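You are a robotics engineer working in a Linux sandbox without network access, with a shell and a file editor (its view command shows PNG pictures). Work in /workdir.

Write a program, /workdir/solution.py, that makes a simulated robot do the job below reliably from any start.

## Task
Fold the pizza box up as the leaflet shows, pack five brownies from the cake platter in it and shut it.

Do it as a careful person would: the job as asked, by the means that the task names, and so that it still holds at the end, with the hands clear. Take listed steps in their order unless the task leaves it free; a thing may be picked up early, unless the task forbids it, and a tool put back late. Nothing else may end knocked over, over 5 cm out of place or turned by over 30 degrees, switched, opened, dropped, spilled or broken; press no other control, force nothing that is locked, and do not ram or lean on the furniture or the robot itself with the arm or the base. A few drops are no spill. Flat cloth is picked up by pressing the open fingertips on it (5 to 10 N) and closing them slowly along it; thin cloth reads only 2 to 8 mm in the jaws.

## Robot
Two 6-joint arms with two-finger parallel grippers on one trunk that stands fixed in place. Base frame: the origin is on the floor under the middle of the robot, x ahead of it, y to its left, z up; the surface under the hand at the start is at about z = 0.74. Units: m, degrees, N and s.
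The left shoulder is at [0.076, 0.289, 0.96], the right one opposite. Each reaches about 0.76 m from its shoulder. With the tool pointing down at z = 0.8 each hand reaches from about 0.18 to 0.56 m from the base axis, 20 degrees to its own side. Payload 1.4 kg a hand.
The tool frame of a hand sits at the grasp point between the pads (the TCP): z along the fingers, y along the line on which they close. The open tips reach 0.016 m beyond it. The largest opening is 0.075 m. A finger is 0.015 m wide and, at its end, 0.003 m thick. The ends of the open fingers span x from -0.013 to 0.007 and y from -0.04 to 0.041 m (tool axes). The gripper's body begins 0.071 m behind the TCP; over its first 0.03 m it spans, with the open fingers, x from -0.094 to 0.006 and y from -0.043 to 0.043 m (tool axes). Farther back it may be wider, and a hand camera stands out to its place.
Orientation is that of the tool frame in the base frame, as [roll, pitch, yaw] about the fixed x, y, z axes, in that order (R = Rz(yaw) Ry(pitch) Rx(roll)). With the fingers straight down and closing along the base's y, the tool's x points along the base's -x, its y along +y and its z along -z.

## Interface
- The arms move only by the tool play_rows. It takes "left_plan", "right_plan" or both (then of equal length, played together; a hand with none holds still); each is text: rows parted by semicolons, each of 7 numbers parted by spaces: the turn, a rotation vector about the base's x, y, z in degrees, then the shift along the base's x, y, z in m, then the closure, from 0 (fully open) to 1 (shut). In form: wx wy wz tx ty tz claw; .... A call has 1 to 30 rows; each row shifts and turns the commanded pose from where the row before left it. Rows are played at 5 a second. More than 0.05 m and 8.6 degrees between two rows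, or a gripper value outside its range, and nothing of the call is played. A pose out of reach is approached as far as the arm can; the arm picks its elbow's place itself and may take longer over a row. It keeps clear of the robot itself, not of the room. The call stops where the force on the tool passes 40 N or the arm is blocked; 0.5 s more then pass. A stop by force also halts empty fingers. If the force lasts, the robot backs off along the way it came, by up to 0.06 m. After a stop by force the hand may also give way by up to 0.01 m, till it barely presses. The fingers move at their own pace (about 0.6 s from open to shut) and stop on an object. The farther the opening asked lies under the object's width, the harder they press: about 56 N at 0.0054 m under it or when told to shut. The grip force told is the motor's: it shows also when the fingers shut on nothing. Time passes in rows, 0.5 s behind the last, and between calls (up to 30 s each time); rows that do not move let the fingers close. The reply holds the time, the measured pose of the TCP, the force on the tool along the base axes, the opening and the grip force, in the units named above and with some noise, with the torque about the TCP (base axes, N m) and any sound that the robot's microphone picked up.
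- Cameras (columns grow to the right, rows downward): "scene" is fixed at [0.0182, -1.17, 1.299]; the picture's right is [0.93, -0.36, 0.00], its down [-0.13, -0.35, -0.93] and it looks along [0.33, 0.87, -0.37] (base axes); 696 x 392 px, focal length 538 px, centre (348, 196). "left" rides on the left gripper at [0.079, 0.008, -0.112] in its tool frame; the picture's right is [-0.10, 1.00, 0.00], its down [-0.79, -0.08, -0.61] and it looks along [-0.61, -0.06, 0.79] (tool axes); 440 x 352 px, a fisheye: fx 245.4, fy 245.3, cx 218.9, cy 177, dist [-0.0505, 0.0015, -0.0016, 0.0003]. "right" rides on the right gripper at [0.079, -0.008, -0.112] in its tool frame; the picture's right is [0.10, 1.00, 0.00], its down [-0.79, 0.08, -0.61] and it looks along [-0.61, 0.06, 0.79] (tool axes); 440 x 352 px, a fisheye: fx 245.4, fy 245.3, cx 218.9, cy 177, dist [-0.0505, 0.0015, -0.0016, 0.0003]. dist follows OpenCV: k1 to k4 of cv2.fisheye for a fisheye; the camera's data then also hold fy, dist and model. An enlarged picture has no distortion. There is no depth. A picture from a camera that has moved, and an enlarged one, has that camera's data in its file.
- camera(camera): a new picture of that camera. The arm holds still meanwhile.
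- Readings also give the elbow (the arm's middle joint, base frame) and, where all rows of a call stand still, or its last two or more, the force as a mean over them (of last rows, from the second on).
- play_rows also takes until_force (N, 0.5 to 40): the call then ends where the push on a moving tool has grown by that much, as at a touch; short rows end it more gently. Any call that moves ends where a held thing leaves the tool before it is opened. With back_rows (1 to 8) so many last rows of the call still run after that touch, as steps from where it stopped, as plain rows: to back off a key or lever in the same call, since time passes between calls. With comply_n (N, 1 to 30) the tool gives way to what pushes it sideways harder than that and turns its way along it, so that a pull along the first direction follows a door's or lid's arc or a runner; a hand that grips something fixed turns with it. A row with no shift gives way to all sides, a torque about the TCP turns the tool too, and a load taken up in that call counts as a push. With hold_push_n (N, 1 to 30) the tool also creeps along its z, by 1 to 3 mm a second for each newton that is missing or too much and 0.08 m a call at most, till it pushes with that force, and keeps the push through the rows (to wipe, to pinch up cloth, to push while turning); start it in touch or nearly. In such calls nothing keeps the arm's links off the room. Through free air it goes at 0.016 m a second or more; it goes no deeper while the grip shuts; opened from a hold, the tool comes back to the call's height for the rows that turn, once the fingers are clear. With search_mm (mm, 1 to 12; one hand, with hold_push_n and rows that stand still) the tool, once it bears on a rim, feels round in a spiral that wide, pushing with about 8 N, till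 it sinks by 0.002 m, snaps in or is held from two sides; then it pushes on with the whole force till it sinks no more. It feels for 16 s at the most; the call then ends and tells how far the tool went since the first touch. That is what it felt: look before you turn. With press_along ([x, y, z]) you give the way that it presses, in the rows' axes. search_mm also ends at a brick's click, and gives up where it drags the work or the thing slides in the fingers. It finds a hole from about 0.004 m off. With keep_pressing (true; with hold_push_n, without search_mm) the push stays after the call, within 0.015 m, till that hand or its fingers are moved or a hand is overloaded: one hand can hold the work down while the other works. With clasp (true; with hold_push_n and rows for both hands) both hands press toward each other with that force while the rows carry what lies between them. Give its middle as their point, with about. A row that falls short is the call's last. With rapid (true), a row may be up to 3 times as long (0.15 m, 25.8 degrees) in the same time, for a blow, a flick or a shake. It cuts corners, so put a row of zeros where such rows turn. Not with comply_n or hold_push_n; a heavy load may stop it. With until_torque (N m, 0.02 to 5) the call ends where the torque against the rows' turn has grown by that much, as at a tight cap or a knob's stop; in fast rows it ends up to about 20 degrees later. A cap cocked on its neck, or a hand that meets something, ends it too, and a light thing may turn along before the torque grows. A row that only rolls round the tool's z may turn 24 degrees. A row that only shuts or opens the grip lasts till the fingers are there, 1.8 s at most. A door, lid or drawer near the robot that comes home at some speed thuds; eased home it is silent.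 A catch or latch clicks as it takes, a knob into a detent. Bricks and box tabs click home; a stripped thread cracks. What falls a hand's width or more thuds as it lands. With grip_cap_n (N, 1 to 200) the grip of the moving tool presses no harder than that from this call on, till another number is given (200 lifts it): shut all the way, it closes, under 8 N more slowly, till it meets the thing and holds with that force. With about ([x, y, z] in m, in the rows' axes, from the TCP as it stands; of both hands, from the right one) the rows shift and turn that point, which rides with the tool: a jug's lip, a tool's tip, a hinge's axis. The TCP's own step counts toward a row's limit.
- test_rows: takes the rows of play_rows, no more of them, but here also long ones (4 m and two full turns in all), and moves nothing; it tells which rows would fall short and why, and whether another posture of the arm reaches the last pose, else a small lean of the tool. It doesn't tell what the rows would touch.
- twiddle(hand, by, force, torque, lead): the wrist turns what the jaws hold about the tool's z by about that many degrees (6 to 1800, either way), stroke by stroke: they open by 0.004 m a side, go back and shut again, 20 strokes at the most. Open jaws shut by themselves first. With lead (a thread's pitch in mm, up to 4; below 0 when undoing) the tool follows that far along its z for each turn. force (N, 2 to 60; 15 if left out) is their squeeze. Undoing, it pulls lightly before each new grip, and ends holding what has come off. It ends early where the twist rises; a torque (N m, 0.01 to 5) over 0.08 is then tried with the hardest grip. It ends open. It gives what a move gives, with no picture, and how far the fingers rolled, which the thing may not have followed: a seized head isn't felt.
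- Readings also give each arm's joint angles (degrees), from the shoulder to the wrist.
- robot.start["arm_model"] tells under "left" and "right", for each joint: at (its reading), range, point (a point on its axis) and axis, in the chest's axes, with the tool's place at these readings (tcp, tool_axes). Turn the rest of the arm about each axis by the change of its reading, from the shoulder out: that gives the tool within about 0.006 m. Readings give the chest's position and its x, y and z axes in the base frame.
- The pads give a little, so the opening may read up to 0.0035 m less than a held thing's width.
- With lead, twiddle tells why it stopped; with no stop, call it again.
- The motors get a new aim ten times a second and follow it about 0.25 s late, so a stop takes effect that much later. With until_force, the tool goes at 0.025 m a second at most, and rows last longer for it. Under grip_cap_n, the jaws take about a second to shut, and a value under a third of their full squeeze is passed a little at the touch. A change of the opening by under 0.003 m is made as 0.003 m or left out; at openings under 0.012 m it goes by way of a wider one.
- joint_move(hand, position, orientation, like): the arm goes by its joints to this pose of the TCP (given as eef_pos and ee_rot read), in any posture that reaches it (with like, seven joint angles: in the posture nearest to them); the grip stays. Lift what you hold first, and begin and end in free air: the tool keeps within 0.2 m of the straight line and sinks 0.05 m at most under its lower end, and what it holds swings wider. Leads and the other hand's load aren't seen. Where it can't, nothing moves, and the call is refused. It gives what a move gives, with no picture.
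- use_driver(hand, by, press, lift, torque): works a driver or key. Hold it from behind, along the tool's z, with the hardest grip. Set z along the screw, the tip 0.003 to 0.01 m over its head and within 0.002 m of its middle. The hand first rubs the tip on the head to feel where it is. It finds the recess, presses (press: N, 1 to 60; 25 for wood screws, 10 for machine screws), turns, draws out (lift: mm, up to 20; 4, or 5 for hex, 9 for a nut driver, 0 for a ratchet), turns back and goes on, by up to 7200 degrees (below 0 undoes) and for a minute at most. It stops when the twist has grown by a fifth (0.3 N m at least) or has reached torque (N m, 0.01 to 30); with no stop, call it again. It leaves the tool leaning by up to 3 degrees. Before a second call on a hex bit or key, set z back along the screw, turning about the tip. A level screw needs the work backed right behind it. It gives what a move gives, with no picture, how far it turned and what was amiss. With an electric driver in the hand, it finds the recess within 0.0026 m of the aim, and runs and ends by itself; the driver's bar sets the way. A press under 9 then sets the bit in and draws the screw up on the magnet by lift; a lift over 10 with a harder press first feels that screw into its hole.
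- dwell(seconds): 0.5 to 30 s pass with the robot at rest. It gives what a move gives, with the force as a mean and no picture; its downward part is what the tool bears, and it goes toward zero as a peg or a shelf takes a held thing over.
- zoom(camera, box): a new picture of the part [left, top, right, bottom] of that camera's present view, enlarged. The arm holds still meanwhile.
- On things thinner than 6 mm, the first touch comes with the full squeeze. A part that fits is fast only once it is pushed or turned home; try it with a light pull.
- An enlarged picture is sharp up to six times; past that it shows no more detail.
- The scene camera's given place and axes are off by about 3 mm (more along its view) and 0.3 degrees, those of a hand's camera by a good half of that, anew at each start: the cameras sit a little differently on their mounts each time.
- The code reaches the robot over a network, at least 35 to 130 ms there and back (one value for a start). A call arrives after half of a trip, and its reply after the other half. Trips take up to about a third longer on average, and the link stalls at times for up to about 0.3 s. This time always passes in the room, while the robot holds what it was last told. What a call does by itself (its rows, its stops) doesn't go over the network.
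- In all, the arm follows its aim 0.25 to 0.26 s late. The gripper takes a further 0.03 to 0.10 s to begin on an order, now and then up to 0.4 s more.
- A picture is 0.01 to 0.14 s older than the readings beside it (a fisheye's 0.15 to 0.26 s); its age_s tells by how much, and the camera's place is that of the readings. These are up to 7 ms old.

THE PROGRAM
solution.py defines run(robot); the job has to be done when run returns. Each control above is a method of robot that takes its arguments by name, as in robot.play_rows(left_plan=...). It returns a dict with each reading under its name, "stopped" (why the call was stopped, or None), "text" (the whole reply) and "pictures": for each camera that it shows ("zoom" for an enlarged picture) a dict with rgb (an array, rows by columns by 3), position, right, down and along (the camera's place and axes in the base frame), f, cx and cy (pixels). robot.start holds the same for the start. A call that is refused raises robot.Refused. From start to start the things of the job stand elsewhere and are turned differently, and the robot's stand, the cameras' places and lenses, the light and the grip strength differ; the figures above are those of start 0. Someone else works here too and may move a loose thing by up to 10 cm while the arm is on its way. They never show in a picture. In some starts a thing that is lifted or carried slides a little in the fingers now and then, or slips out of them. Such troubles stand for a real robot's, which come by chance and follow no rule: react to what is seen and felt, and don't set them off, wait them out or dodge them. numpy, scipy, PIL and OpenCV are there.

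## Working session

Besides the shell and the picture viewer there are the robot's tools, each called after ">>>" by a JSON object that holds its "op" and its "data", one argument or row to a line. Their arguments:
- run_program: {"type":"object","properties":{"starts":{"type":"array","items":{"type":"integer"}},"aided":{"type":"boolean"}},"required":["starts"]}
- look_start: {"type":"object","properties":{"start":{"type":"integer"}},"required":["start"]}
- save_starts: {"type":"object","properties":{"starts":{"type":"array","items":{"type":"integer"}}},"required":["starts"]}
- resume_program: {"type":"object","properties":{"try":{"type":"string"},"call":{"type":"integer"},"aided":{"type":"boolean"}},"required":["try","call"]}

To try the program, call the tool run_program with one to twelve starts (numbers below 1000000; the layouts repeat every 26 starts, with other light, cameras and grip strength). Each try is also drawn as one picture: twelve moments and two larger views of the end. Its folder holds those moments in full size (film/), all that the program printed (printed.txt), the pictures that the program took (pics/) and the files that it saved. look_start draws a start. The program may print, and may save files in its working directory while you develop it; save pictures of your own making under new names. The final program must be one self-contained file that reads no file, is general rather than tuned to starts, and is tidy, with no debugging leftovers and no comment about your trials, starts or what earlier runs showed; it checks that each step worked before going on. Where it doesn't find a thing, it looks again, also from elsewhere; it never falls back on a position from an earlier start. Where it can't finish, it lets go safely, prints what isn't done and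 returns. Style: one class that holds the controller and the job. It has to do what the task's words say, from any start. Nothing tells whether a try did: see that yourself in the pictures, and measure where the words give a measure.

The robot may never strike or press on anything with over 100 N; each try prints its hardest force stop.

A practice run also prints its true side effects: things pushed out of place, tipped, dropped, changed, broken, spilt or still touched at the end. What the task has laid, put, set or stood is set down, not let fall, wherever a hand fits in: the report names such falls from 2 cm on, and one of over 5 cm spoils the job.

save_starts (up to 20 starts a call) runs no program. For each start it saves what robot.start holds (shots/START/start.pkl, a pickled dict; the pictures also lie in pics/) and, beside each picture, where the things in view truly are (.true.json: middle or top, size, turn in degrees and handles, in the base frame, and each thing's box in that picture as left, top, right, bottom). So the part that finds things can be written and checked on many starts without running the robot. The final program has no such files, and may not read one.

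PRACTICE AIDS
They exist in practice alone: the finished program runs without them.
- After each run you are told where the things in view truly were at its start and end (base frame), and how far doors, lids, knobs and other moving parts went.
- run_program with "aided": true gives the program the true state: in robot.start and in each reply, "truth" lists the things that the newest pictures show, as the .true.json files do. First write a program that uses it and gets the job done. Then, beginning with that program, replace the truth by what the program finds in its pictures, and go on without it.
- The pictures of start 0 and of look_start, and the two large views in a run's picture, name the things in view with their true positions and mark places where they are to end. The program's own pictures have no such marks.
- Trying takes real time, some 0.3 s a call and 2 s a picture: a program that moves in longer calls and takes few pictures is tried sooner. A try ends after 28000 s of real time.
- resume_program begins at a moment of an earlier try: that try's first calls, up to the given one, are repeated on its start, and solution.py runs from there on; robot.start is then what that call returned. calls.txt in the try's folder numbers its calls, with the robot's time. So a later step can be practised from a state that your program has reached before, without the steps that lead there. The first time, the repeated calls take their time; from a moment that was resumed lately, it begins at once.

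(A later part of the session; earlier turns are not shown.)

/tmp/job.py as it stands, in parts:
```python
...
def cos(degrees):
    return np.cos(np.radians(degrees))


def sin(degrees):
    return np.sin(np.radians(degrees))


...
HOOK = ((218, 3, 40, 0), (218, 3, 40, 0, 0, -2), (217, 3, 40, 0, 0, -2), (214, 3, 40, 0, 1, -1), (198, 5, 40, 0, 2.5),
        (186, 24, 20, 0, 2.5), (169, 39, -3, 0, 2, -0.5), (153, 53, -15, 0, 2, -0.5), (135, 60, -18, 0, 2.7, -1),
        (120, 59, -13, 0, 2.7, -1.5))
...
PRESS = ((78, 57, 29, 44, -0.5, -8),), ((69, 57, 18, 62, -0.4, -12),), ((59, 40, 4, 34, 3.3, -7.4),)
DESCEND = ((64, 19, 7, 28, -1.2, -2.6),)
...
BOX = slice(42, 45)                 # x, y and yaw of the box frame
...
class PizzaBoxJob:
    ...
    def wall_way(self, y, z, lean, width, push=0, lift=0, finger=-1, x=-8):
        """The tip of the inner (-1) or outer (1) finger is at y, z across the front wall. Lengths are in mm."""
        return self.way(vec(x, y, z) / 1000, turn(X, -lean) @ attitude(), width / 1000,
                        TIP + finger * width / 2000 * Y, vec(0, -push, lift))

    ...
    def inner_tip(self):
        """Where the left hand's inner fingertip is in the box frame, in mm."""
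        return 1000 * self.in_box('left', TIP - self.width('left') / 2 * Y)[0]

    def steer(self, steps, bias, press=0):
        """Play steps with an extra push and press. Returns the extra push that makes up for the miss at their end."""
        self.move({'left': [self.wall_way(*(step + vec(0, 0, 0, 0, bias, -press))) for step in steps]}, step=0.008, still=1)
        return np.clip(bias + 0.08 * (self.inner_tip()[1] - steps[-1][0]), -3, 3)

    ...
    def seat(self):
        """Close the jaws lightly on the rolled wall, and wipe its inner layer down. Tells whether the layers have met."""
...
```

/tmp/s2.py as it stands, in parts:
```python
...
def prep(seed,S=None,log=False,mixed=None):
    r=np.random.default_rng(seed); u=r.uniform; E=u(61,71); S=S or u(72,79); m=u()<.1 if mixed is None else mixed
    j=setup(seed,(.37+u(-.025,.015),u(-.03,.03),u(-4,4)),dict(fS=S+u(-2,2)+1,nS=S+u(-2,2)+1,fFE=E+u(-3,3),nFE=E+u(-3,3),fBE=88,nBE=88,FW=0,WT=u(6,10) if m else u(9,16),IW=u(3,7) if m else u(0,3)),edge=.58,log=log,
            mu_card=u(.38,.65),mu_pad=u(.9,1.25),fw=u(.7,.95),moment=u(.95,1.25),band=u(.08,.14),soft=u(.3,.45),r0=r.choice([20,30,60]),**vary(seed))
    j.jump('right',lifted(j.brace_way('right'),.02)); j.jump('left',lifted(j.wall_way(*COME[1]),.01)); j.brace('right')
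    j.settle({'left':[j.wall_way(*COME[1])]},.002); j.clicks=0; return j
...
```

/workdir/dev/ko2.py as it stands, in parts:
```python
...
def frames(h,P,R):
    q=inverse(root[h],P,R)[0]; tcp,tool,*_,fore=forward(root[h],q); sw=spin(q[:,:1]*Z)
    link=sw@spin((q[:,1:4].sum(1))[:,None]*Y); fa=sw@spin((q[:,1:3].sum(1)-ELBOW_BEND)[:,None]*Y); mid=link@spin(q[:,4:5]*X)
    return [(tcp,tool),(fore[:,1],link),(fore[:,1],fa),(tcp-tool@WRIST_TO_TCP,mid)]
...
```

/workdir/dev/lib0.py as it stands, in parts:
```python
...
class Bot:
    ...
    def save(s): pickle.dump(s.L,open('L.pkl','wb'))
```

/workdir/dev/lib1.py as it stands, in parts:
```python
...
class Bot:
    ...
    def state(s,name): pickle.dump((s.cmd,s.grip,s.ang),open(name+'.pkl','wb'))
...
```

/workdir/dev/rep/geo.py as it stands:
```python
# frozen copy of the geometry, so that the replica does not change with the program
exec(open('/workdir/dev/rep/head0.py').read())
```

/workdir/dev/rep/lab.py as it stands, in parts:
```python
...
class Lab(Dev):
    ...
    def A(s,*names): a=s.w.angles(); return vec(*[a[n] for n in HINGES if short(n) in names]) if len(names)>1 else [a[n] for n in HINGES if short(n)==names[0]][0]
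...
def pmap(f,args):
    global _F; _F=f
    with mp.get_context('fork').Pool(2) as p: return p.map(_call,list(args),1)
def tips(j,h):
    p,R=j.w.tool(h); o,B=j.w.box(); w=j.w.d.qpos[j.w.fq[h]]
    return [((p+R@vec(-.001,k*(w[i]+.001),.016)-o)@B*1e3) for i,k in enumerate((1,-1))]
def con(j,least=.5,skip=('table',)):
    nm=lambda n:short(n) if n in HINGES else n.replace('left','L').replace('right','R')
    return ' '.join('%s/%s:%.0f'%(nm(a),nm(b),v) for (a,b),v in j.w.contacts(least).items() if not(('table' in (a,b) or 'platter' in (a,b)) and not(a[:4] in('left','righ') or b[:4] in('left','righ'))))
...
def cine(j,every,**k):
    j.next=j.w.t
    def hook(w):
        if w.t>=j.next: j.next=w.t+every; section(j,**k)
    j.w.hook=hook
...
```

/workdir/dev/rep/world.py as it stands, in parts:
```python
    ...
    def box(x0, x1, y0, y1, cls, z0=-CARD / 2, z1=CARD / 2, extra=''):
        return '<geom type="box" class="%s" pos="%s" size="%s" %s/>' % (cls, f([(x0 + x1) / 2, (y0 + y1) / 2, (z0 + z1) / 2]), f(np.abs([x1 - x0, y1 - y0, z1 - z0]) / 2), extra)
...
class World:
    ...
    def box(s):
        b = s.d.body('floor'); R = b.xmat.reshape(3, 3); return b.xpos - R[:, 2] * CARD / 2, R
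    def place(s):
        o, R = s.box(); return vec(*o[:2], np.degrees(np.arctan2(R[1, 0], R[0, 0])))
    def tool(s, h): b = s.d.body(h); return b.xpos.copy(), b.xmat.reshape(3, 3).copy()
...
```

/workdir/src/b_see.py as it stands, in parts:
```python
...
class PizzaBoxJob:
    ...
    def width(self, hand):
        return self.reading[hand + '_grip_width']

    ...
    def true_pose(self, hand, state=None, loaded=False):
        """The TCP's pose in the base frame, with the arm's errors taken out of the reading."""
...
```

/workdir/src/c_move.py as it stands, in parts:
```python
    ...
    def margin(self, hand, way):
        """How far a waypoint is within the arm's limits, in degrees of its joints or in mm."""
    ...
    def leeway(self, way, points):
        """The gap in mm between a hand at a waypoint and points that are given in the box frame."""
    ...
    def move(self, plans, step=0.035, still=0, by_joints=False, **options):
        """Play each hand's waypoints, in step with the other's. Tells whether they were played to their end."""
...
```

```bash
cd /workdir; cat > /tmp/s8.py <<'EOF'
exec(open('/tmp/s2.py').read().rsplit("if __na"+"me__",1)[0])
H0=np.array([(200,5,40,0,2.5,0),(193,26,20,0,2.5,0),(181,48,-5,0,2,-.5),(159,71,-20,0,1.6,-1),(133,79,-24,0,1.3,-1),(113.5,76,-24,0,1.2,-1.3),(103,72,-15,0,1.2,-1.8)],float)
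F0=np.array([(125,85,-15,0,0,0),(175,85,0,0,0,0),(215,50,25,0,0,0),(205,10,45,0,0,0),(170,6,45,0,0,0)],float)
arc=lambda a,r,l,w=0,f=4:(101.5+r*cos(a)+2*sin(a),r*sin(a)-2*cos(a)+1.5,l,w,f*sin(a),f*cos(a))
U0=np.array([(145.5,5,45,0,0,0),arc(20,40,45,0,1),arc(40,40,45),arc(60,40,45),arc(78,42,45),arc(90,44,45,0,5)],float)
O0=np.array([(104,44,50,50,5,0)],float)
def run2(j,H=H0,F=F0,U=U0,O=O0,P=None,say=False,upto=9):
    T={}
    def note(t): T[t]=np.r_[j.A('FW','WT','IW'),j.A('fFE'),j.A('nFE'),j.A('fS'),j.inner_tip()[1:]]; say and print(t,T[t].round(),con(j))
    def mv(steps,step=.012,finger=-1,**o): j.move({'left':[j.wall_way(*(tuple(s)+(0,0))[:6],finger=finger) for s in steps]},step=step,**o)
    mv(HOOK[:4]+tuple(H)); note('hook')
    mv(F,step=.025); note('free')
    mv(U,still=1); note('up')
    if upto<2: return T
    mv(O,finger=1,still=2); note('open'); b=0
    for extra in (0,5):
        for n,s in enumerate(PRESS): b=j.steer(s,b,extra*(n>0)); note('press%d%d'%(extra,n))
        if j.inner_tip()[2]<44: break
    j.steer(DESCEND,b); note('desc'); j.seat(); note('seat'); return T
if __name__=='__main__':
    def g(seed):
        j=prep(seed); T=run2(j); return '%d c%d '%(seed,j.clicks)+' | '.join(' '.join('%.0f'%v for v in T[t][[0,1,2] if t!='up' else [0,1,2,3,4]]) for t in T)
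    t=time.time()
    for x in pmap(g,range(100,124)): print(x)
    print(time.time()-t)
    j=prep(102); cine(j,.6,y1=230); run2(j,say=True); j.save(7,pick=slice(6,48))
EOF
python3 /tmp/s8.py
```

```text
100 c0 50 70 12 | 21 35 1 | 87 32 1 93 93 | 97 28 1 | 86 30 1 | 93 28 1 | 98 29 1 | 99 27 1 | 36 91 10
101 c0 8 24 2 | 11 27 4 | 90 22 2 95 96 | 99 19 2 | 81 22 2 | 93 19 1 | 100 19 2 | 101 18 2 | 32 88 12
102 c0 35 80 14 | 12 40 1 | 90 36 1 101 102 | 99 31 1 | 90 33 1 | 93 33 0 | 97 31 1 | 97 31 1 | 33 89 12
103 c0 44 73 16 | 17 34 2 | 90 31 2 99 99 | 99 28 2 | 94 28 2 | 96 28 2 | 100 26 2 | 101 26 2 | 28 87 4
104 c0 49 66 16 | 20 32 2 | 87 30 1 93 93 | 96 27 2 | 80 30 2 | 92 28 1 | 96 28 2 | 96 27 2 | 30 87 7
105 c0 43 67 23 | 20 33 6 | 86 31 6 91 91 | 96 28 6 | 79 30 6 | 92 28 6 | 96 29 6 | 97 28 6 | 87 47 12
106 c0 44 75 11 | 18 36 0 | 88 33 -0 96 96 | 98 29 0 | 88 31 0 | 95 29 -0 | 98 28 0 | 98 29 0 | 32 90 9
107 c0 41 74 14 | 18 36 1 | 86 35 0 93 92 | 96 31 1 | 81 34 1 | 92 31 0 | 96 31 1 | 96 31 1 | 31 87 9
108 c0 3 25 2 | 6 31 4 | 92 23 2 99 98 | 97 20 2 | 81 23 2 | 92 21 1 | 97 21 2 | 97 21 2 | 90 43 9
109 c0 52 56 15 | 24 26 2 | 88 24 1 93 92 | 96 22 2 | 85 23 1 | 92 21 1 | 97 23 2 | 97 22 2 | 33 87 12
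110 c0 35 83 11 | 11 42 1 | 92 37 0 104 103 | 98 34 1 | 80 38 1 | 92 34 0 | 97 34 1 | 97 34 1 | 32 89 10
111 c0 39 86 13 | 13 43 2 | 95 35 2 109 109 | 98 33 2 | 95 33 2 | 96 33 2 | 99 32 2 | 99 32 2 | 30 90 5
112 c0 0 24 3 | 3 34 7 | 92 21 2 99 99 | 98 20 2 | 81 23 2 | 92 20 2 | 96 22 3 | 96 22 3 | 28 88 4
113 c0 47 64 17 | 19 30 2 | 86 28 2 92 92 | 99 23 2 | 79 26 2 | 92 24 1 | 100 23 2 | 100 22 2 | 87 47 8
114 c0 44 74 13 | 19 36 0 | 87 33 -0 95 95 | 97 28 0 | 82 31 -0 | 93 29 -1 | 97 28 0 | 97 29 0 | 29 89 5
115 c0 33 90 10 | 11 46 1 | 92 41 0 104 104 | 98 37 1 | 81 41 0 | 93 38 -0 | 98 36 1 | 99 35 0 | 88 56 3
116 c0 45 77 12 | 18 40 1 | 91 35 0 101 101 | 98 30 0 | 95 31 1 | 97 32 1 | 99 29 1 | 99 29 1 | 30 89 6
117 c0 45 71 12 | 17 34 1 | 17 33 1 69 69 | 98 27 1 | 80 31 1 | 92 28 0 | 98 28 1 | 98 27 1 | 29 85 6
118 c0 44 71 18 | 18 35 2 | 85 34 2 90 89 | 95 31 2 | 81 33 2 | 92 31 2 | 95 33 2 | 95 33 2 | 33 86 13
119 c0 39 78 15 | 15 39 3 | 86 37 2 93 94 | 96 33 3 | 81 36 3 | 93 34 2 | 96 33 3 | 96 33 3 | 33 87 14
120 c0 41 78 14 | 15 38 1 | 90 34 1 100 100 | 97 31 1 | 80 34 1 | 92 32 1 | 97 31 1 | 97 31 2 | 84 54 7
121 c0 9 31 2 | 10 32 4 | 92 26 2 101 101 | 100 23 2 | 81 26 2 | 93 24 1 | 99 22 2 | 100 22 2 | 32 88 13
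122 c0 6 27 2 | 8 31 4 | 90 25 2 96 96 | 101 22 2 | 93 24 2 | 96 23 2 | 105 20 1 | 103 21 1 | 37 90 12
123 c0 44 72 14 | 17 34 1 | 84 33 1 90 90 | 97 27 1 | 81 30 1 | 92 28 0 | 97 27 1 | 97 27 1 | 84 54 8
54.68556094169617
hook [ 35.  80.  14.  66.  67.  74. 115.  74.] floor/Rf-1:24 IW/nFE:1 IW/Lf-1:3
free [ 12.  40.   1.  66.  65.  75. 169.   6.] floor/Rf-1:24
up [ 90.  36.   1. 101. 102.  69. 104.  44.] floor/Rf-1:24 FW/Lf-1:5 IW/nFE:1
open [ 99.  31.   1. 117. 117.  69.  88.  74.] floor/Rf-1:29 fS/FW:18 fFE/FW:13 FW/nS:16 FW/nFE:12 FW/Lf-1:16 fFE/WT:1 nFE/WT:2
press00 [ 90.  33.   1.  99.  99.  68. 105.  39.] floor/Rf-1:23 FW/Lf-1:4
press01 [ 93.  33.   0. 102. 102.  70. 104.  32.] floor/Rf-1:24 FW/Lf-1:5 IW/nFE:1
press02 [ 97.  31.   1. 113. 113.  72. 105.  31.] floor/Rf-1:24 fS/FW:13 fFE/FW:11 FW/nS:13 FW/nFE:11 FW/Lf-1:15 fFE/WT:2 nFE/WT:2
desc [ 97.  31.   1. 113. 113.  72. 104.  31.] floor/Rf-1:24 fS/FW:11 fFE/FW:10 FW/nS:11 FW/nFE:10 FW/Lf-1:14 fFE/WT:2 nFE/WT:2
seat [ 33.  89.  12.  72.  71.  74. 163.   1.] Lf-1/table:9 floor/Rf-1:24 Lf-1/WT:9 IW/L:5
```

View /tmp/a.png

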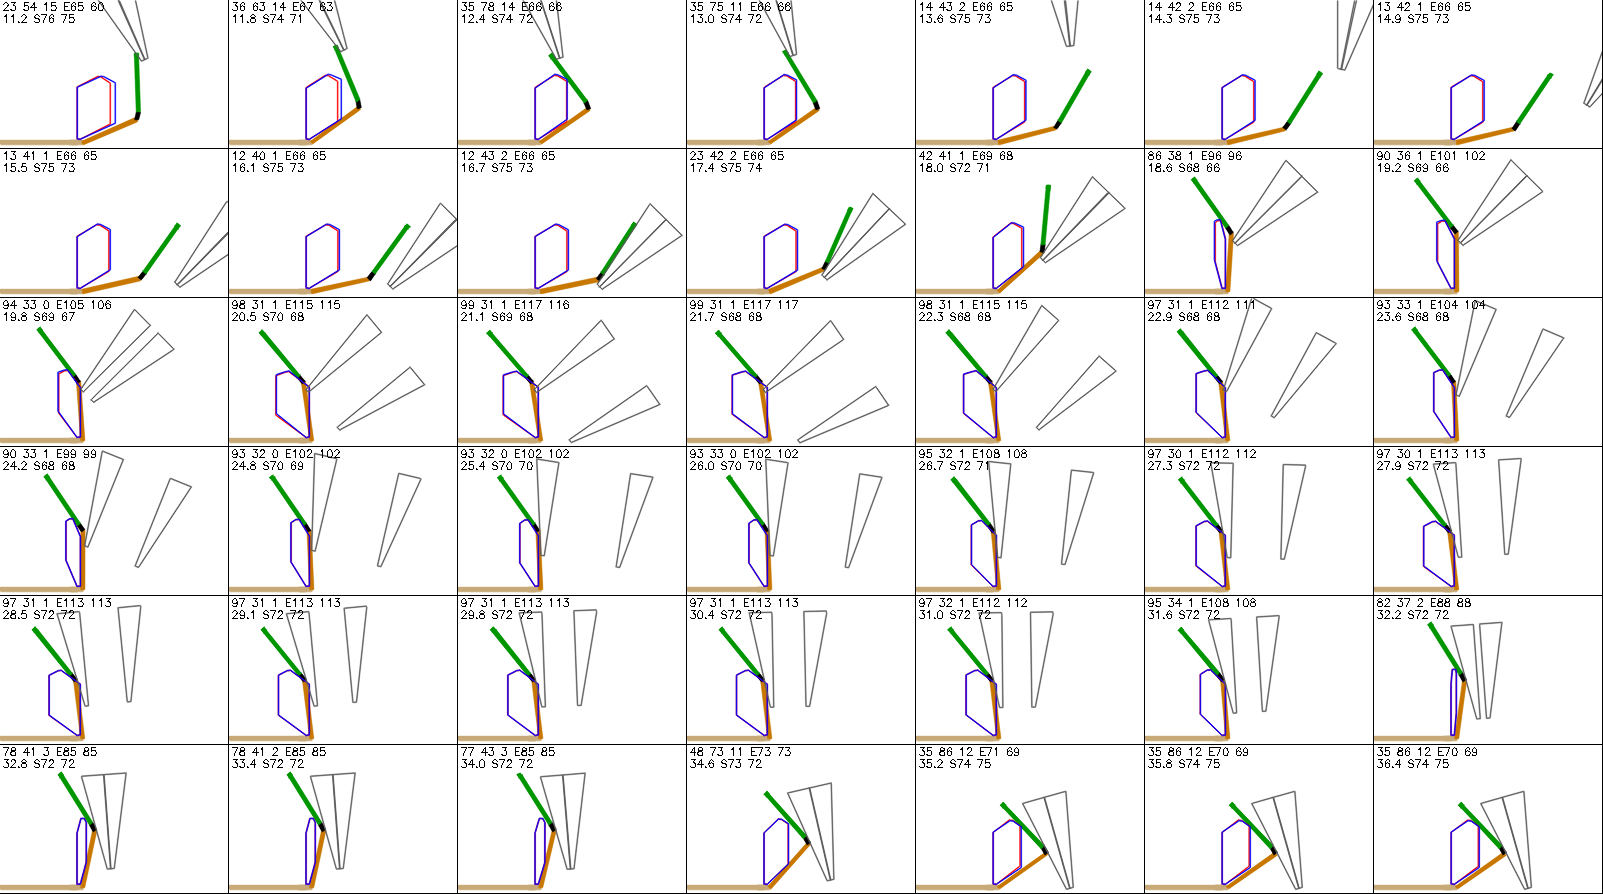

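```bash
cd /workdir; grep -n "def in_box" -A8 src/*.py; grep -n "def true_pose" -A14 src/*.py; cat > /tmp/q.py <<'EOF'
exec(open('/tmp/s8.py').read().rsplit("if __na"+"me__",1)[0])
j=prep(102); run2(j,upto=1); print(tips(j,'left'))
j.move({'left':[j.wall_way(104,44,50,50,5,0,finger=1)]},step=.012,still=2); print(np.round(tips(j,'left')),j.inner_tip(),j.width('left'),j.reading['text'][:200])
for L in (45,55,65,75,85): print(L,[round(j.margin('left',j.wall_way(104,z,L,w,3,0,finger=1))) for z in (25,35,45) for w in (0,50)],[round(j.leeway(j.wall_way(104,z,L,w,3,0,finger=1),np.array([[0,0,-.01]]))) for z in (25,35,45) for w in (0,50)])
EOF
python3 /tmp/q.py
```

```text
src/b_see.py:61:    def in_box(self, hand, tip):
src/b_see.py-62-        """Where a point of the tool is in the box frame, and the tool's orientation there."""
src/b_see.py-63-        tcp, tool = self.true_pose(hand, loaded=True)
src/b_see.py-64-        origin, axes = self.box_frame()
src/b_see.py-65-        return (tcp + tool @ tip - origin) @ axes, axes.T @ tool
src/b_see.py-66-
src/b_see.py-67-    def angle(self, hinge):
src/b_see.py-68-        return np.degrees(self.state[FOLDS][HINGES.index(hinge)])
src/b_see.py-69-
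src/b_see.py:45:    def true_pose(self, hand, state=None, loaded=False):
src/b_see.py-46-        """The TCP's pose in the base frame, with the arm's errors taken out of the reading."""
src/b_see.py-47-        errors = (self.state if state is None else state)[ARM[hand]]
src/b_see.py-48-        q = inverse(self.root[hand], *self.read_pose(hand))[0]
src/b_see.py-49-        jacobian, weight = forward(self.root[hand], q)[2:4]
src/b_see.py-50-        q = q + errors[:6] + errors[6:12] * weight
src/b_see.py-51-        if loaded:
src/b_see.py-52-            q = q + FLEX * jacobian.T @ np.r_[self.reading[hand + '_contact_force'], self.reading[hand + '_ft_torque']] / STIFFNESS
src/b_see.py-53-        return forward(self.root[hand] + errors[12:15], q)[:2]
src/b_see.py-54-
src/b_see.py-55-    def box_frame(self, state=None):
src/b_see.py-56-        x, y, yaw, tilt = (self.state if state is None else state)[np.r_[BOX, TILT]]
src/b_see.py-57-        level = spin(yaw * Z)
src/b_see.py-58-        axes = level @ spin(-tilt * X)
src/b_see.py-59-        return vec(x, y, TABLE) + (level - axes) @ (0.103 * Y), axes
[array([ -8.4, 105.5,  43.2]), array([ -8.4, 104.1,  44.6])]
[[ -9. 127.   1.]
 [ -8.  97.  44.]] [-7.9 87.9 74. ] 0.05 
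45 [37, 38, 37, 38, 37, 38] [98, 98, 105, 105, 112, 112]
55 [27, 27, 27, 27, 27, 27] [105, 105, 111, 111, 117, 117]
65 [18, 17, 18, 17, 18, 17] [109, 109, 113, 113, 118, 118]
75 [8, 8, 8, 8, 8, 8] [110, 110, 112, 112, 115, 115]
85 [-1, -2, -1, -2, -1, -2] [107, 107, 108, 108, 108, 108]
```

```bash
cd /workdir; grep -n "fq\|equality\|tendon\|fdof\|fv\b" dev/rep/world.py | cut -c1-260; cat >> /tmp/q.py <<'EOF'
print(j.w.d.qpos[j.w.fq['left']], j.w.tool('left')[0]-j.true_pose('left',loaded=True)[0], j.reading['left_contact_force'], j.reading['left_ft_torque'],j.reading['stopped'])
EOF
python3 /tmp/q.py | tail -1
```

```text
65:<asset>%s</asset><worldbody>%s%s</worldbody><equality>%s</equality><actuator>%s</actuator></mujoco>''' % (
84:        s.fq = {h: [m.joint('%sf%d' % (h, k)).qposadr[0] for k in (1, -1)] for h in HANDS}; s.act = {h: 7 * i + np.arange(6) for i, h in enumerate(HANDS)}
104:        s.d.qpos[s.fq[h]] = width / 2; s.wgoal[h] = s.wnow[h] = width; s.d.ctrl[s.act[h][-1] + 1] = width / 2; s.queue = []; mujoco.mj_forward(s.m, s.d)
137:                a = s.act[h][-1] + 1; w = 2 * d.qpos[s.fq[h][0]]; v = 0.0028 if s.cap[h] > 50 else 0.0015 if s.cap[h] >= 8 else 0.0008
155:                      h + '_ft_torque': W[3:] + s.rng.normal(size=3) * .08, h + '_grip_width': round(max(s.d.qpos[s.fq[h]].sum(), 0), 4), h + '_gripper_force': max(0, -s.d.actuator_force[s.act[h][-1] + 1] / 2) * (s.wgoal[h] < .0745)})
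168:            tcp, tool, *_, balls = forward(s.root[h], q); halves = BULK[1] + 2 * s.d.qpos[s.fq[h][0]] * np.outer(X, Y / 2)
[0. 0.] [-0.  0.  0.] [ 0.  16.1  1.7] [-0.3 -0.  -0.1] None
```

```bash
cd /workdir; cat >> /tmp/q.py <<'EOF'
print(1e3*j.w.d.qpos[j.w.fq['left']], 1e3*(j.w.tool('left')[0]-j.true_pose('left',loaded=True)[0]), j.w.place(), j.state[BOX]*[1e3,1e3,57], j.w.box()[0]*1e3, j.w.box()[1])
EOF
python3 /tmp/q.py | tail -3; sed -n 40,66p dev/rep/world.py | cut -c1-330
```

```text
[25. 25.] [-1.7  1.   0. ] [ 0.4  0.  -0.2] [357.9  10.5  -0.4] [356.8   9.7 755.9] [[ 1.   0.  -0. ]
 [-0.   1.  -0.2]
 [ 0.   0.2  1. ]]
        I = lambda m, p: '<inertial mass="%g" pos="%s" diaginertia="%s"/>' % (m, f(p), f([m * 0.004] * 3))
        J = lambda k, ax: '<joint name="%s%d" axis="%s" armature="%g" damping="%g" frictionloss="0.1" solimpfriction="0.999 0.9999 0.001" solreffriction="0.004 1"/>' % (h, k, ax, (0.032, 0.004)[k > 2], (5, 1.2)[k > 2])
        fore = FOREARM * vec(-np.sin(ELBOW_BEND), 0, np.cos(ELBOW_BEND)); fingers = ''
        for k in (1, -1):
            c = P['cham']; v = [(x, k * y, z) for z in (0.016 - c, -0.066) for x in (0.007, -0.0196 + 0.6 * z) for y in (0, 0.0062 - 0.2 * z)]
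            if c: v += [(x, k * y, 0.016) for x in (0.007 - 2.5 * c, -0.01 + 2.5 * c) for y in (0.6 * c, 0.003 - 0.6 * c)]
            fingers += '<body name="%sf%d" gravcomp="1">%s<joint name="%sf%d" type="slide" axis="0 %d 0" range="0 0.0375" armature="0.3" damping="25" solreflimit="0.004 1" solimplimit="0.99 0.999 0.001"/>%s</body>' % (h, k, I(0.05, NONE), h, k, k, mesh(v, 'pad', '%sf%d' % (h, k)))
        body = (box(-.094, .006, -.043, .043, 'hull', -.104, -.071) + box(-.08, -.008, -.036, .036, 'hull', -.2, -.104) + box(.0, .097, -.012, .012, 'stick', -.15, -.118))
        return ('<body name="{h}0" pos="%s" gravcomp="1">%s%s<body pos="0.02 0 0" gravcomp="1">%s%s<body pos="0 0 %g" gravcomp="1">%s%s<body pos="%s" gravcomp="1">%s%s'
                '<body pos="0 0 %g" gravcomp="1">%s%s<body gravcomp="1">%s%s<body name="{h}" pos="%s" gravcomp="1">%s%s%s' + '</body>' * 7).format(h=h) % (
            f(roots[h]), I(.5, NONE), J(0, '0 0 1'), I(1.5, [0, 0, .13]), J(1, '0 1 0'), UPPER_ARM, I(1, fore / 2), J(2, '0 1 0'), f(fore), I(.45, [0, 0, .05]), J(3, '0 1 0'),
            WRIST, I(.4, NONE), J(4, '1 0 0'), I(.6, [0, 0, .06]), J(5, '0 0 1'), f(WRIST_TO_TCP), I(.1, [0, 0, -.1]), body, fingers)
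    bx = np.mean([b[0] for b in brownies]); by = np.mean([b[1] for b in brownies])
    world = box(bx - .386, bx + .5, -.8, .8, 'table', .7, TABLE, 'name="table"') + box(bx - .035, bx + .035, by - .2, by + .2, 'table', TABLE, TABLE + .007, 'name="platter"')
    for i, b in enumerate(brownies):
        world += '<body name="b%d" pos="%s" euler="0 0 %g"><freejoint/><geom class="cake" type="box" size="0.024 0.024 0.01" mass="0.04"/></body>' % (i, f([*b[:2], .757]), np.radians(b[2]))
    bodies = panel('floor') + ''.join(arm(h) for h in HANDS)
    soft = 'solref="%g 1" solimp="%g %g 0.001"' % (P['tc'], P['imp'] - .003, P['imp'])
    return '''<mujoco><compiler angle="radian"/><option timestep="%g" integrator="implicitfast" cone="elliptic" impratio="%g" noslip_iterations="%d" iterations="30" tolerance="1e-7"><flag multiccd="enable" sleep="enable"/></option>
<default><geom %s/><default class="card"><geom density="%g" friction="%g" contype="1" conaffinity="15" priority="0" rgba="0.85 0.7 0.5 1"/></default>
<default class="table"><geom friction="%g" priority="1" contype="2" conaffinity="13" rgba="0.55 0.55 0.57 1"/></default>
<default class="pad"><geom friction="%g 0.003" condim="3" priority="2" contype="4" conaffinity="11" rgba="0.12 0.12 0.12 1"/></default>
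<default class="hull"><geom friction="0.5" priority="2" contype="4" conaffinity="11" rgba="0.13 0.13 0.13 1"/></default>
<default class="stick"><geom friction="0.5" priority="2" contype="4" conaffinity="11" group="4"/></default>
<default class="cake"><geom friction="0.8" priority="3" contype="8" conaffinity="15" solref="0.02 1" solimp="0.85 0.9 0.001" rgba="0.55 0.33 0.25 1"/></default></default>
<asset>%s</asset><worldbody>%s%s</worldbody><equality>%s</equality><actuator>%s</actuator></mujoco>''' % (
        P['dt'], P['impratio'], P['noslip'], soft, P['density'] / CARD, P['mu_card'], P['mu_table'], P['mu_pad'], ''.join(meshes), bodies, world,
```

```bash
cd /workdir; cat > /tmp/s8.py <<'EOF'
exec(open('/tmp/s2.py').read().rsplit("if __na"+"me__",1)[0])
H0=np.array([(200,5,40,0,2.5,0),(190,24,20,0,2.5,0),(177,44,-5,0,2,-.5),(157,66,-20,0,1.6,-1),(133,76,-24,0,1.3,-1),(113.5,75,-24,0,1.2,-1.3),(103,72,-15,0,1.2,-1.8)],float)
F0=np.array([(125,85,-15,0,0,0),(175,85,0,0,0,0),(215,50,25,0,0,0),(205,10,45,0,0,0),(170,6,45,0,0,0)],float)
arc=lambda a,r,l,w=0,f=4:(101.5+r*cos(a)+2*sin(a),r*sin(a)-2*cos(a)+1.5,l,w,f*sin(a),f*cos(a))
U0=np.array([(145.5,5,45,0,0,0),arc(20,40,45,0,1),arc(40,40,45),arc(60,40,45),arc(78,42,45),arc(90,44,45,0,5)],float)
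B0=np.array([(125,40,45,0,0,0),(152,40,45,0,0,0),(160,62,45,40,0,0)],float)
O0=np.array([(135,66,45,55,1,0),(108,75,45,55,2,0),(81,75,50,55,3.3,-.2)],float)
def run2(j,H=H0,F=F0,U=U0,B=B0,O=O0,P=None,say=False,upto=9):
    T={}
    def note(t): T[t]=np.r_[j.A('FW','WT','IW'),j.A('fFE'),j.A('nFE'),j.A('fS'),j.inner_tip()[1:],np.degrees(j.w.box()[1][2,1])]; say and print(t,T[t].round(),con(j))
    def mv(steps,step=.012,finger=-1,**o): j.move({'left':[j.wall_way(*(tuple(s)+(0,0))[:6],finger=finger) for s in steps]},step=step,**o)
    mv(HOOK[:4]+tuple(H)); note('hook')
    mv(F,step=.025); note('free')
    mv(U,still=1); note('up')
    if upto<2: return T
    mv(B,step=.02); note('back')
    b=j.steer(O,0); note('over')
    for extra in (0,5):
        for n,s in enumerate(PRESS): b=j.steer(s,b,extra*(n>0)); note('press%d%d'%(extra,n))
        if j.inner_tip()[2]<44: break
    j.steer(DESCEND,b); note('desc'); j.seat(); note('seat'); return T
if __name__=='__main__':
    def g(seed):
        j=prep(seed); T=run2(j); return '%d c%d '%(seed,j.clicks)+' | '.join(' '.join('%.0f'%v for v in T[t][[0,1,2] if t!='up' else [0,1,2,3,4]]) for t in T)
    t=time.time()
    for x in pmap(g,range(100,124)): print(x)
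    print(time.time()-t)
    j=prep(102); cine(j,.6,y1=230); run2(j,say=True); j.save(7,pick=slice(15,50))
EOF
python3 /tmp/s8.py
```

```text
100 c2 36 86 11 | 13 45 1 | 91 40 0 102 102 | 48 40 1 | 85 52 3 | 79 83 11 | 76 90 14 | 90 91 28 | 91 90 47 | 89 90 90
101 c2 4 32 2 | 6 35 4 | 90 29 2 96 97 | 46 29 2 | 93 38 5 | 92 62 12 | 92 67 15 | 91 81 14 | 80 87 14 | 85 73 56 | 89 85 58 | 89 88 63 | 90 88 92
102 c2 3 35 1 | 5 37 3 | 89 30 1 98 98 | 47 31 1 | 90 41 4 | 88 64 12 | 91 72 14 | 90 82 14 | 78 90 13 | 79 81 31 | 89 89 57 | 89 90 64 | 89 90 89
103 c2 43 74 15 | 16 35 2 | 91 31 2 100 100 | 45 32 2 | 91 42 5 | 86 69 14 | 91 72 15 | 90 79 16 | 78 86 16 | 80 85 22 | 84 69 44 | 90 89 52 | 90 90 89
104 c2 45 74 14 | 18 36 2 | 88 34 1 95 96 | 45 34 2 | 91 43 5 | 91 66 13 | 91 77 16 | 88 81 19 | 82 83 19 | 87 78 65 | 89 80 62 | 88 82 68 | 90 90 89
105 c2 42 70 21 | 16 35 6 | 85 33 6 91 92 | 44 33 6 | 84 43 10 | 72 85 22 | 74 84 24 | 89 91 41 | 89 90 59 | 89 90 89
106 c0 10 38 1 | 9 36 0 | 89 33 -0 98 99 | 45 33 0 | 89 42 2 | 89 62 8 | 92 69 9 | 92 75 10 | 76 76 11 | 88 76 12 | 91 80 13 | 91 81 11 | 91 86 5
107 c2 36 79 12 | 12 39 1 | 89 36 0 98 97 | 45 37 1 | 86 49 4 | 81 90 12 | 84 89 17 | 88 91 35 | 89 91 51 | 89 91 88
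108 c2 -0 33 2 | 2 39 4 | 93 31 2 104 103 | 49 31 2 | 87 43 5 | 72 90 16 | 74 89 18 | 89 89 36 | 89 90 57 | 90 90 89
109 c2 46 67 14 | 19 33 2 | 88 31 1 95 94 | 47 31 2 | 90 40 5 | 89 64 13 | 82 88 17 | 89 90 36 | 89 90 52 | 90 90 90
110 c2 0 34 1 | 2 39 3 | 93 31 1 104 103 | 49 31 1 | 91 40 3 | 77 92 11 | 80 89 15 | 89 91 29 | 89 90 47 | 90 90 89
111 c2 4 39 3 | 5 40 4 | 96 30 2 109 109 | 46 33 2 | 89 44 5 | 77 90 14 | 82 84 26 | 89 90 41 | 89 90 54 | 90 90 90
112 c2 1 34 3 | 2 40 5 | 95 30 2 107 107 | 47 31 2 | 92 40 5 | 90 64 16 | 91 69 19 | 89 80 18 | 83 85 16 | 83 84 22 | 91 86 45 | 90 86 65 | 90 90 90
113 c2 44 70 15 | 17 34 2 | 86 31 2 94 94 | 43 31 2 | 91 40 5 | 89 64 12 | 91 71 15 | 91 80 14 | 79 89 15 | 86 69 67 | 88 80 69 | 89 83 74 | 89 90 89
114 c2 41 79 12 | 15 39 0 | 89 35 -0 98 98 | 46 36 -0 | 87 47 3 | 84 72 10 | 88 77 11 | 91 51 51 | 81 62 48 | 83 64 61 | 89 79 64 | 89 85 68 | 90 87 93
115 c2 -0 38 1 | 2 43 2 | 94 37 0 107 107 | 49 36 0 | 90 44 3 | 81 84 10 | 82 90 14 | 89 91 32 | 89 91 54 | 89 90 89
116 c2 45 79 12 | 18 41 1 | 91 36 0 101 101 | 46 36 0 | 90 45 3 | 92 65 9 | 92 70 10 | 91 80 13 | 82 87 13 | 85 88 16 | 91 79 40 | 90 89 55 | 89 90 90
117 c0 41 77 12 | 15 37 1 | 87 35 1 95 95 | 44 35 1 | 88 46 4 | 80 87 12 | 80 90 15 | 89 91 30 | 89 91 46 | 91 77 103
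118 c2 41 74 16 | 15 37 2 | 85 36 2 91 90 | 44 35 2 | 89 45 6 | 85 72 15 | 82 87 18 | 90 90 39 | 90 90 55 | 91 89 91
119 c2 38 80 14 | 13 40 3 | 87 38 2 95 95 | 44 38 3 | 83 50 6 | 69 91 16 | 72 88 19 | 90 90 30 | 90 90 49 | 89 90 89
120 c2 11 42 2 | 9 39 1 | 92 35 1 103 104 | 47 36 1 | 87 48 4 | 81 80 13 | 83 87 13 | 85 44 67 | 85 64 52 | 89 82 78 | 89 69 77 | 88 67 89 | 90 87 93
121 c0 4 34 2 | 6 38 4 | 92 28 2 102 103 | 48 30 2 | 93 40 5 | 95 56 10 | 94 62 12 | 92 70 14 | 88 73 13 | 91 73 14 | 91 80 14 | 91 80 13 | 5 92 25
122 c2 -0 32 2 | 2 39 4 | 89 29 2 96 97 | 44 30 2 | 91 40 5 | 89 63 11 | 92 69 13 | 91 81 13 | 77 87 13 | 79 87 20 | 89 90 53 | 89 90 63 | 89 90 89
123 c0 35 83 13 | 11 41 1 | 87 38 0 96 97 | 45 38 1 | 86 49 4 | 84 70 11 | 87 74 12 | 91 76 17 | 78 80 13 | 86 79 13 | 89 81 14 | 89 81 14 | 89 83 11
46.872318267822266
hook [ 3. 35.  1. 65. 60. 76. 95. 68.  0.] floor/Rf-1:25
free [  5.  37.   3.  65.  60.  76. 171.   6.   0.] floor/Rf-1:26 IW/Lf-1:1
up [ 89.  30.   1.  98.  98.  67. 105.  42.   0.] floor/Rf-1:25 FW/Lf-1:5 IW/nFE:1
back [ 47.  31.   1.  70.  68.  69. 160.  61.   0.] floor/Rf-1:25
over [ 90.  41.   4. 101. 103.  71.  79.  76.   0.] floor/Rf-1:24 fFE/IW:1 IW/nFE:1 IW/Lf-1:2
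press00 [ 88.  64.  12. 110. 114.  79.  71.  66.   0.] floor/Rf-1:25 fFE/IW:3 IW/nFE:4 IW/Lf-1:9
press01 [ 91.  72.  14. 119. 123.  85.  66.  59.   0.] floor/Rf-1:25 fFE/IW:4 IW/nFE:5 IW/Lf-1:10
press02 [ 90.  82.  14. 111. 124.  91.  66.  53.   0.] floor/Rf-1:23 FW/Lf1:23 nS/WT:10 fFE/IW:1 IW/nS:7 IW/nFE:29 IW/Lf-1:28
press50 [ 78.  90.  13.  89. 107.  90.  77.  55.   0.] floor/Rf-1:25 fFE/FW:1 fFE/IW:2 IW/nFE:3 IW/Lf-1:7
press51 [79. 81. 31. 89. 89. 90. 75. 51.  0.] floor/Rf-1:25 fFE/IW:12 IW/nFE:12 IW/Lf-1:13
press52 [89. 89. 57. 90. 90. 90. 69. 20.  0.] floor/Rf-1:25 FW/Lf1:7 fFE/WT:3 nFE/WT:3 IW/Lf-1:3
desc [89. 90. 64. 89. 89. 90. 76. 19.  0.] floor/Rf-1:25 FW/Lf1:4 fFE/WT:3 nFE/WT:3 fFE/IW:1 IW/nFE:1 IW/Lf-1:4
seat [89. 90. 89. 89. 89. 90. 91. 18.  0.] floor/Rf-1:22 fFE/FW:1 FW/nFE:1 FW/Lf1:17 fFE/WT:4 nFE/WT:4 fFE/IW:9 IW/nFE:9 IW/Lf-1:27
```

View /tmp/a.png

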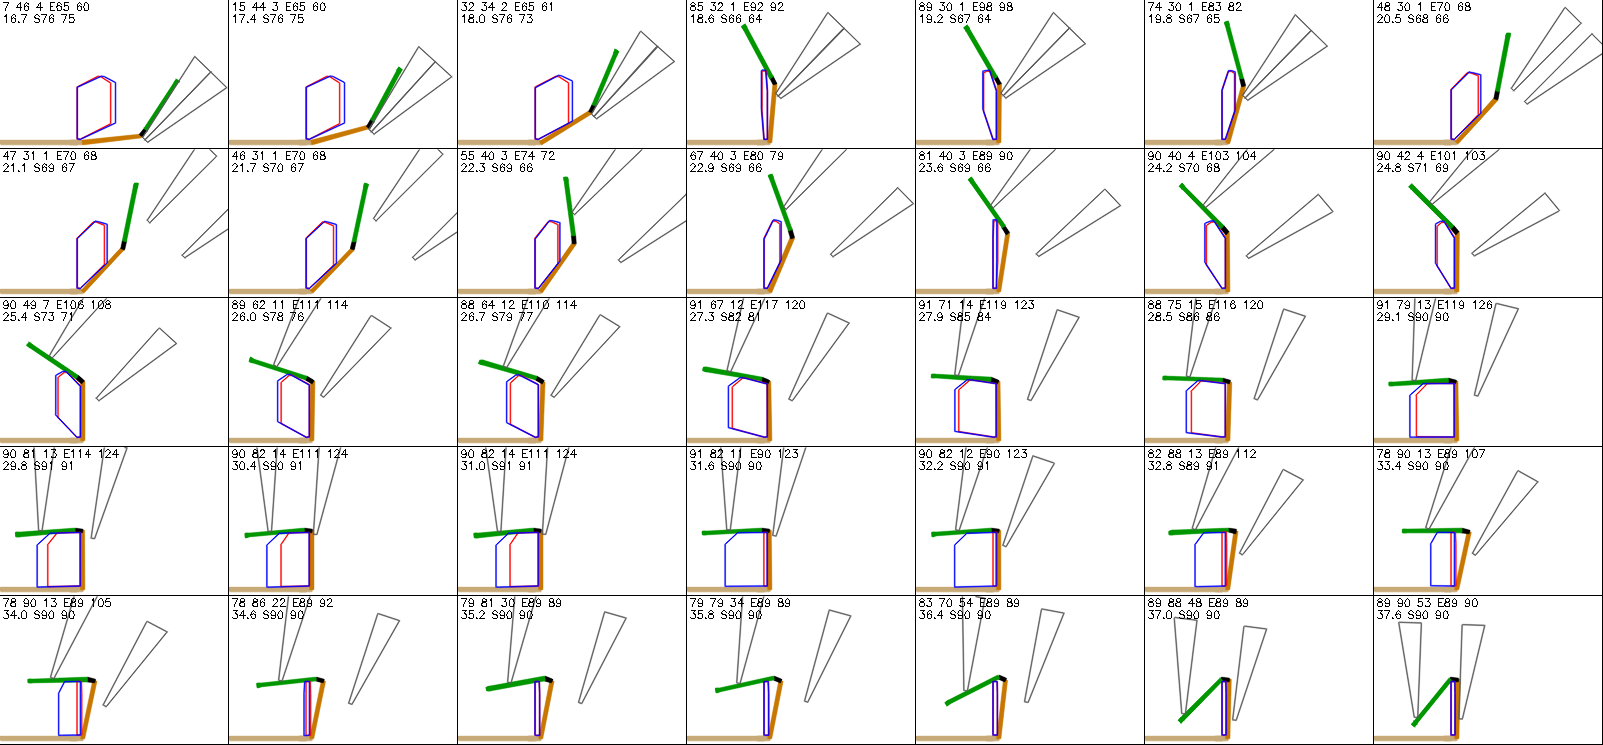

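```bash
cd /workdir; cat > /tmp/q.py <<'EOF'
exec(open('/tmp/s8.py').read().rsplit("if __na"+"me__",1)[0])
Fr=[]
for seed in (102,110,115):
    j=prep(seed); cine(j,.3,y1=230,y0=80,z1=100,k=1.3); j.move({'left':[j.wall_way(*(tuple(s)+(0,0))[:6]) for s in HOOK[:4]+tuple(H0)]},step=.012); Fr+=j.frames[4:20]
j.frames=Fr; j.save(8)
EOF
python3 /tmp/q.py
```

```text
(no output)
```

View /tmp/a.png

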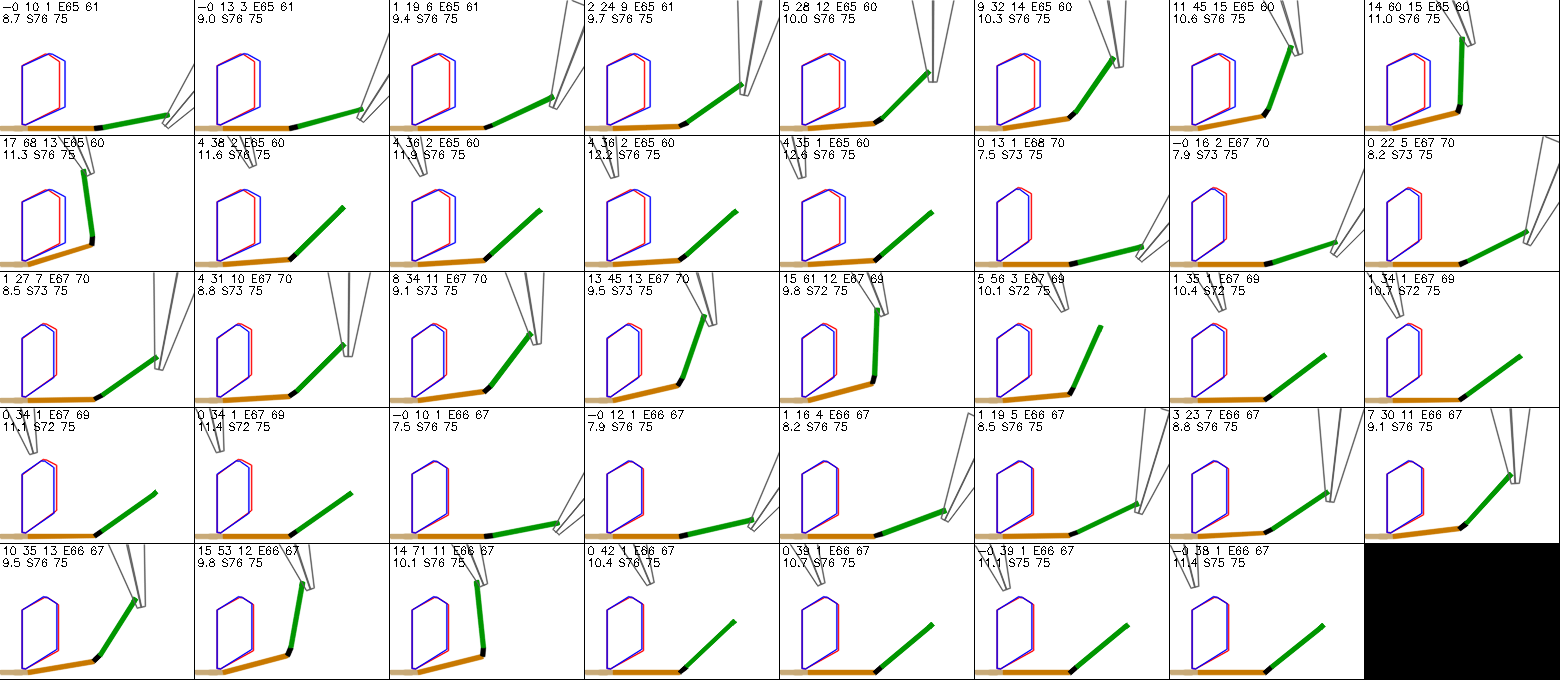

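```bash
cd /workdir; python3 - <<'EOF'
import re
s=open('/tmp/s8.py').read()
s=re.sub(r"H0=.*\n","H0=np.array([(198,5,40,0,2.5,0),(187,24,20,0,2.5,0),(172,40,-3,0,2,-.5),(154,54,-15,0,2,-.5),(135,62,-20,0,2,-1),(118,65,-20,0,2,-1.3)],float)\n",s,1)
s=re.sub(r"F0=.*\n","F0=np.array([(150,58,-15,0,0,0),(185,38,15,0,0,0),(192,12,40,0,0,0),(170,6,45,0,0,0)],float)\n",s,1)
s=re.sub(r"O0=.*\n","O0=np.array([(135,66,45,55,1,0),(112,74,45,55,2,0),(92,75,45,55,2,-.5)],float)\n",s,1)
open('/tmp/s8.py','w').write(s)
EOF
python3 /tmp/s8.py | head -26
```

```text
100 c2 35 88 10 | 9 48 1 | 90 42 0 102 102 | 48 43 1 | 79 52 3 | 87 75 8 | 87 84 10 | 85 88 11 | 78 92 11 | 81 88 18 | 89 91 50 | 90 90 60 | 90 90 90
101 c2 28 89 13 | 6 46 2 | 89 41 2 100 101 | 46 42 2 | 77 54 5 | 83 75 10 | 87 84 12 | 84 85 15 | 63 82 11 | 74 78 33 | 89 90 53 | 89 89 61 | 90 89 91
102 c0 24 90 12 | 4 49 1 | 92 42 1 106 107 | 48 43 1 | 78 53 3 | 88 68 7 | 92 74 8 | 91 83 9 | 80 88 11 | 83 89 11 | 82 89 13 | 82 89 12 | 83 92 8
103 c0 28 87 15 | 5 45 3 | 96 36 2 111 111 | 48 39 2 | 80 49 4 | 87 69 10 | 92 74 11 | 91 80 13 | 80 85 14 | 81 87 16 | 83 66 42 | 91 63 32 | 86 70 26
104 c0 29 88 14 | 6 46 2 | 90 40 1 101 101 | 46 41 2 | 81 51 4 | 93 67 9 | 92 71 10 | 91 81 12 | 81 85 13 | 83 87 17 | 91 86 35 | 91 89 42 | 89 85 82
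105 c2 27 82 20 | 5 43 6 | 89 38 6 99 100 | 46 39 6 | 75 49 9 | 73 87 20 | 77 84 24 | 89 91 38 | 89 91 56 | 89 90 89
106 c0 26 92 9 | 4 47 1 | 93 39 -0 107 107 | 48 41 0 | 77 51 2 | 88 68 6 | 91 74 7 | 91 80 7 | 78 81 7 | 89 81 8 | 91 83 8 | 91 84 7 | 91 88 2
107 c2 20 92 13 | 2 47 1 | 91 43 0 105 104 | 46 44 1 | 78 54 3 | 85 90 9 | 85 90 14 | 87 89 15 | 84 90 11 | 89 89 55 | 89 89 58 | 89 89 66 | 89 90 89
108 c2 19 92 15 | 1 48 2 | 93 44 1 107 107 | 48 45 2 | 77 55 4 | 75 91 12 | 76 89 16 | 89 90 37 | 89 89 57 | 91 89 91
109 c2 34 82 12 | 9 44 2 | 91 38 1 103 102 | 49 39 1 | 79 49 4 | 88 69 10 | 88 79 12 | 85 84 16 | 80 87 13 | 81 80 32 | 89 88 55 | 89 88 64 | 91 89 91
110 c2 21 92 12 | 2 48 1 | 93 44 0 109 108 | 49 44 1 | 78 52 2 | 80 89 9 | 83 90 14 | 89 91 28 | 89 91 46 | 89 90 88
111 c2 30 92 13 | 6 47 2 | 96 37 2 112 112 | 47 41 2 | 79 52 4 | 80 90 13 | 86 87 26 | 89 91 39 | 89 90 53 | 90 90 90
112 c0 22 92 15 | 3 48 3 | 94 41 2 109 109 | 47 47 2 | 79 53 4 | 91 66 9 | 92 72 10 | 91 76 17 | 82 83 12 | 87 83 12 | 86 84 13 | 87 83 13 | 88 85 10
113 c0 32 81 14 | 7 41 2 | 89 36 1 100 99 | 45 37 2 | 81 46 4 | 92 64 9 | 93 69 9 | 91 78 11 | 84 82 13 | 86 84 14 | 85 85 15 | 85 85 15 | 72 80 6
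114 c0 24 92 11 | 4 48 0 | 95 40 -0 109 110 | 50 41 -0 | 81 51 2 | 91 66 5 | 93 69 6 | 91 79 8 | 84 80 8 | 91 79 9 | 91 83 10 | 91 83 9 | 91 85 6
115 c2 22 92 14 | 2 48 1 | 94 41 0 109 109 | 49 42 0 | 80 53 2 | 89 74 6 | 91 83 7 | 89 86 8 | 83 91 10 | 83 89 14 | 85 83 31 | 91 89 54 | 91 89 91
116 c0 30 90 12 | 6 49 1 | 94 41 -0 109 108 | 48 42 0 | 81 53 2 | 94 65 6 | 93 70 6 | 91 79 8 | 87 82 9 | 91 83 10 | 91 81 14 | 91 83 12 | 89 68 1
117 c0 -0 15 1 | -0 15 -2 | -0 22 1 67 69 | 9 61 5 | 56 79 8 | 64 92 16 | 64 92 17 | 71 90 16 | 8 66 8 | 27 48 5 | 81 42 4 | 79 35 3 | 67 36 2
118 c0 26 87 14 | 5 46 3 | 87 42 2 97 96 | 46 43 2 | 78 52 5 | 81 82 13 | 81 87 18 | 90 90 39 | 90 89 54 | 89 81 90
119 c2 22 92 15 | 3 48 3 | 92 43 2 105 105 | 47 44 3 | 74 54 5 | 73 91 14 | 76 89 17 | 88 90 37 | 89 90 52 | 90 90 91
120 c0 26 89 13 | 4 46 2 | 95 40 1 110 111 | 49 41 1 | 80 51 4 | 89 72 8 | 91 77 10 | 90 82 11 | 82 87 12 | 81 88 13 | 80 87 17 | 82 86 16 | 83 89 11
121 c0 23 91 13 | 3 48 2 | 94 43 1 112 112 | 49 43 2 | 80 52 4 | 90 68 9 | 92 74 10 | 91 81 10 | 84 82 11 | 90 82 11 | 90 82 12 | 91 83 9 | 90 72 3
122 c0 21 92 15 | 2 47 2 | 94 39 1 107 108 | 47 41 2 | 78 52 4 | 85 73 9 | 88 78 10 | 91 82 10 | 79 86 11 | 83 89 11 | 83 88 12 | 86 87 10 | 6 92 21
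123 c0 28 86 13 | 5 45 1 | 88 39 0 99 100 | 45 40 1 | 80 49 3 | 90 64 7 | 92 71 9 | 91 78 10 | 82 77 11 | 85 81 13 | 86 84 15 | 86 84 15 | 86 85 13
50.828043937683105
hook [ 24.  90.  12.  65.  66.  76. 123.  65.   0.] floor/Rf-1:25 IW/Lf-1:3<stdin>:3: DeprecationWarning: 'count' is passed as positional argument
<stdin>:4: DeprecationWarning: 'count' is passed as positional argument
<stdin>:5: DeprecationWarning: 'count' is passed as positional argument
```

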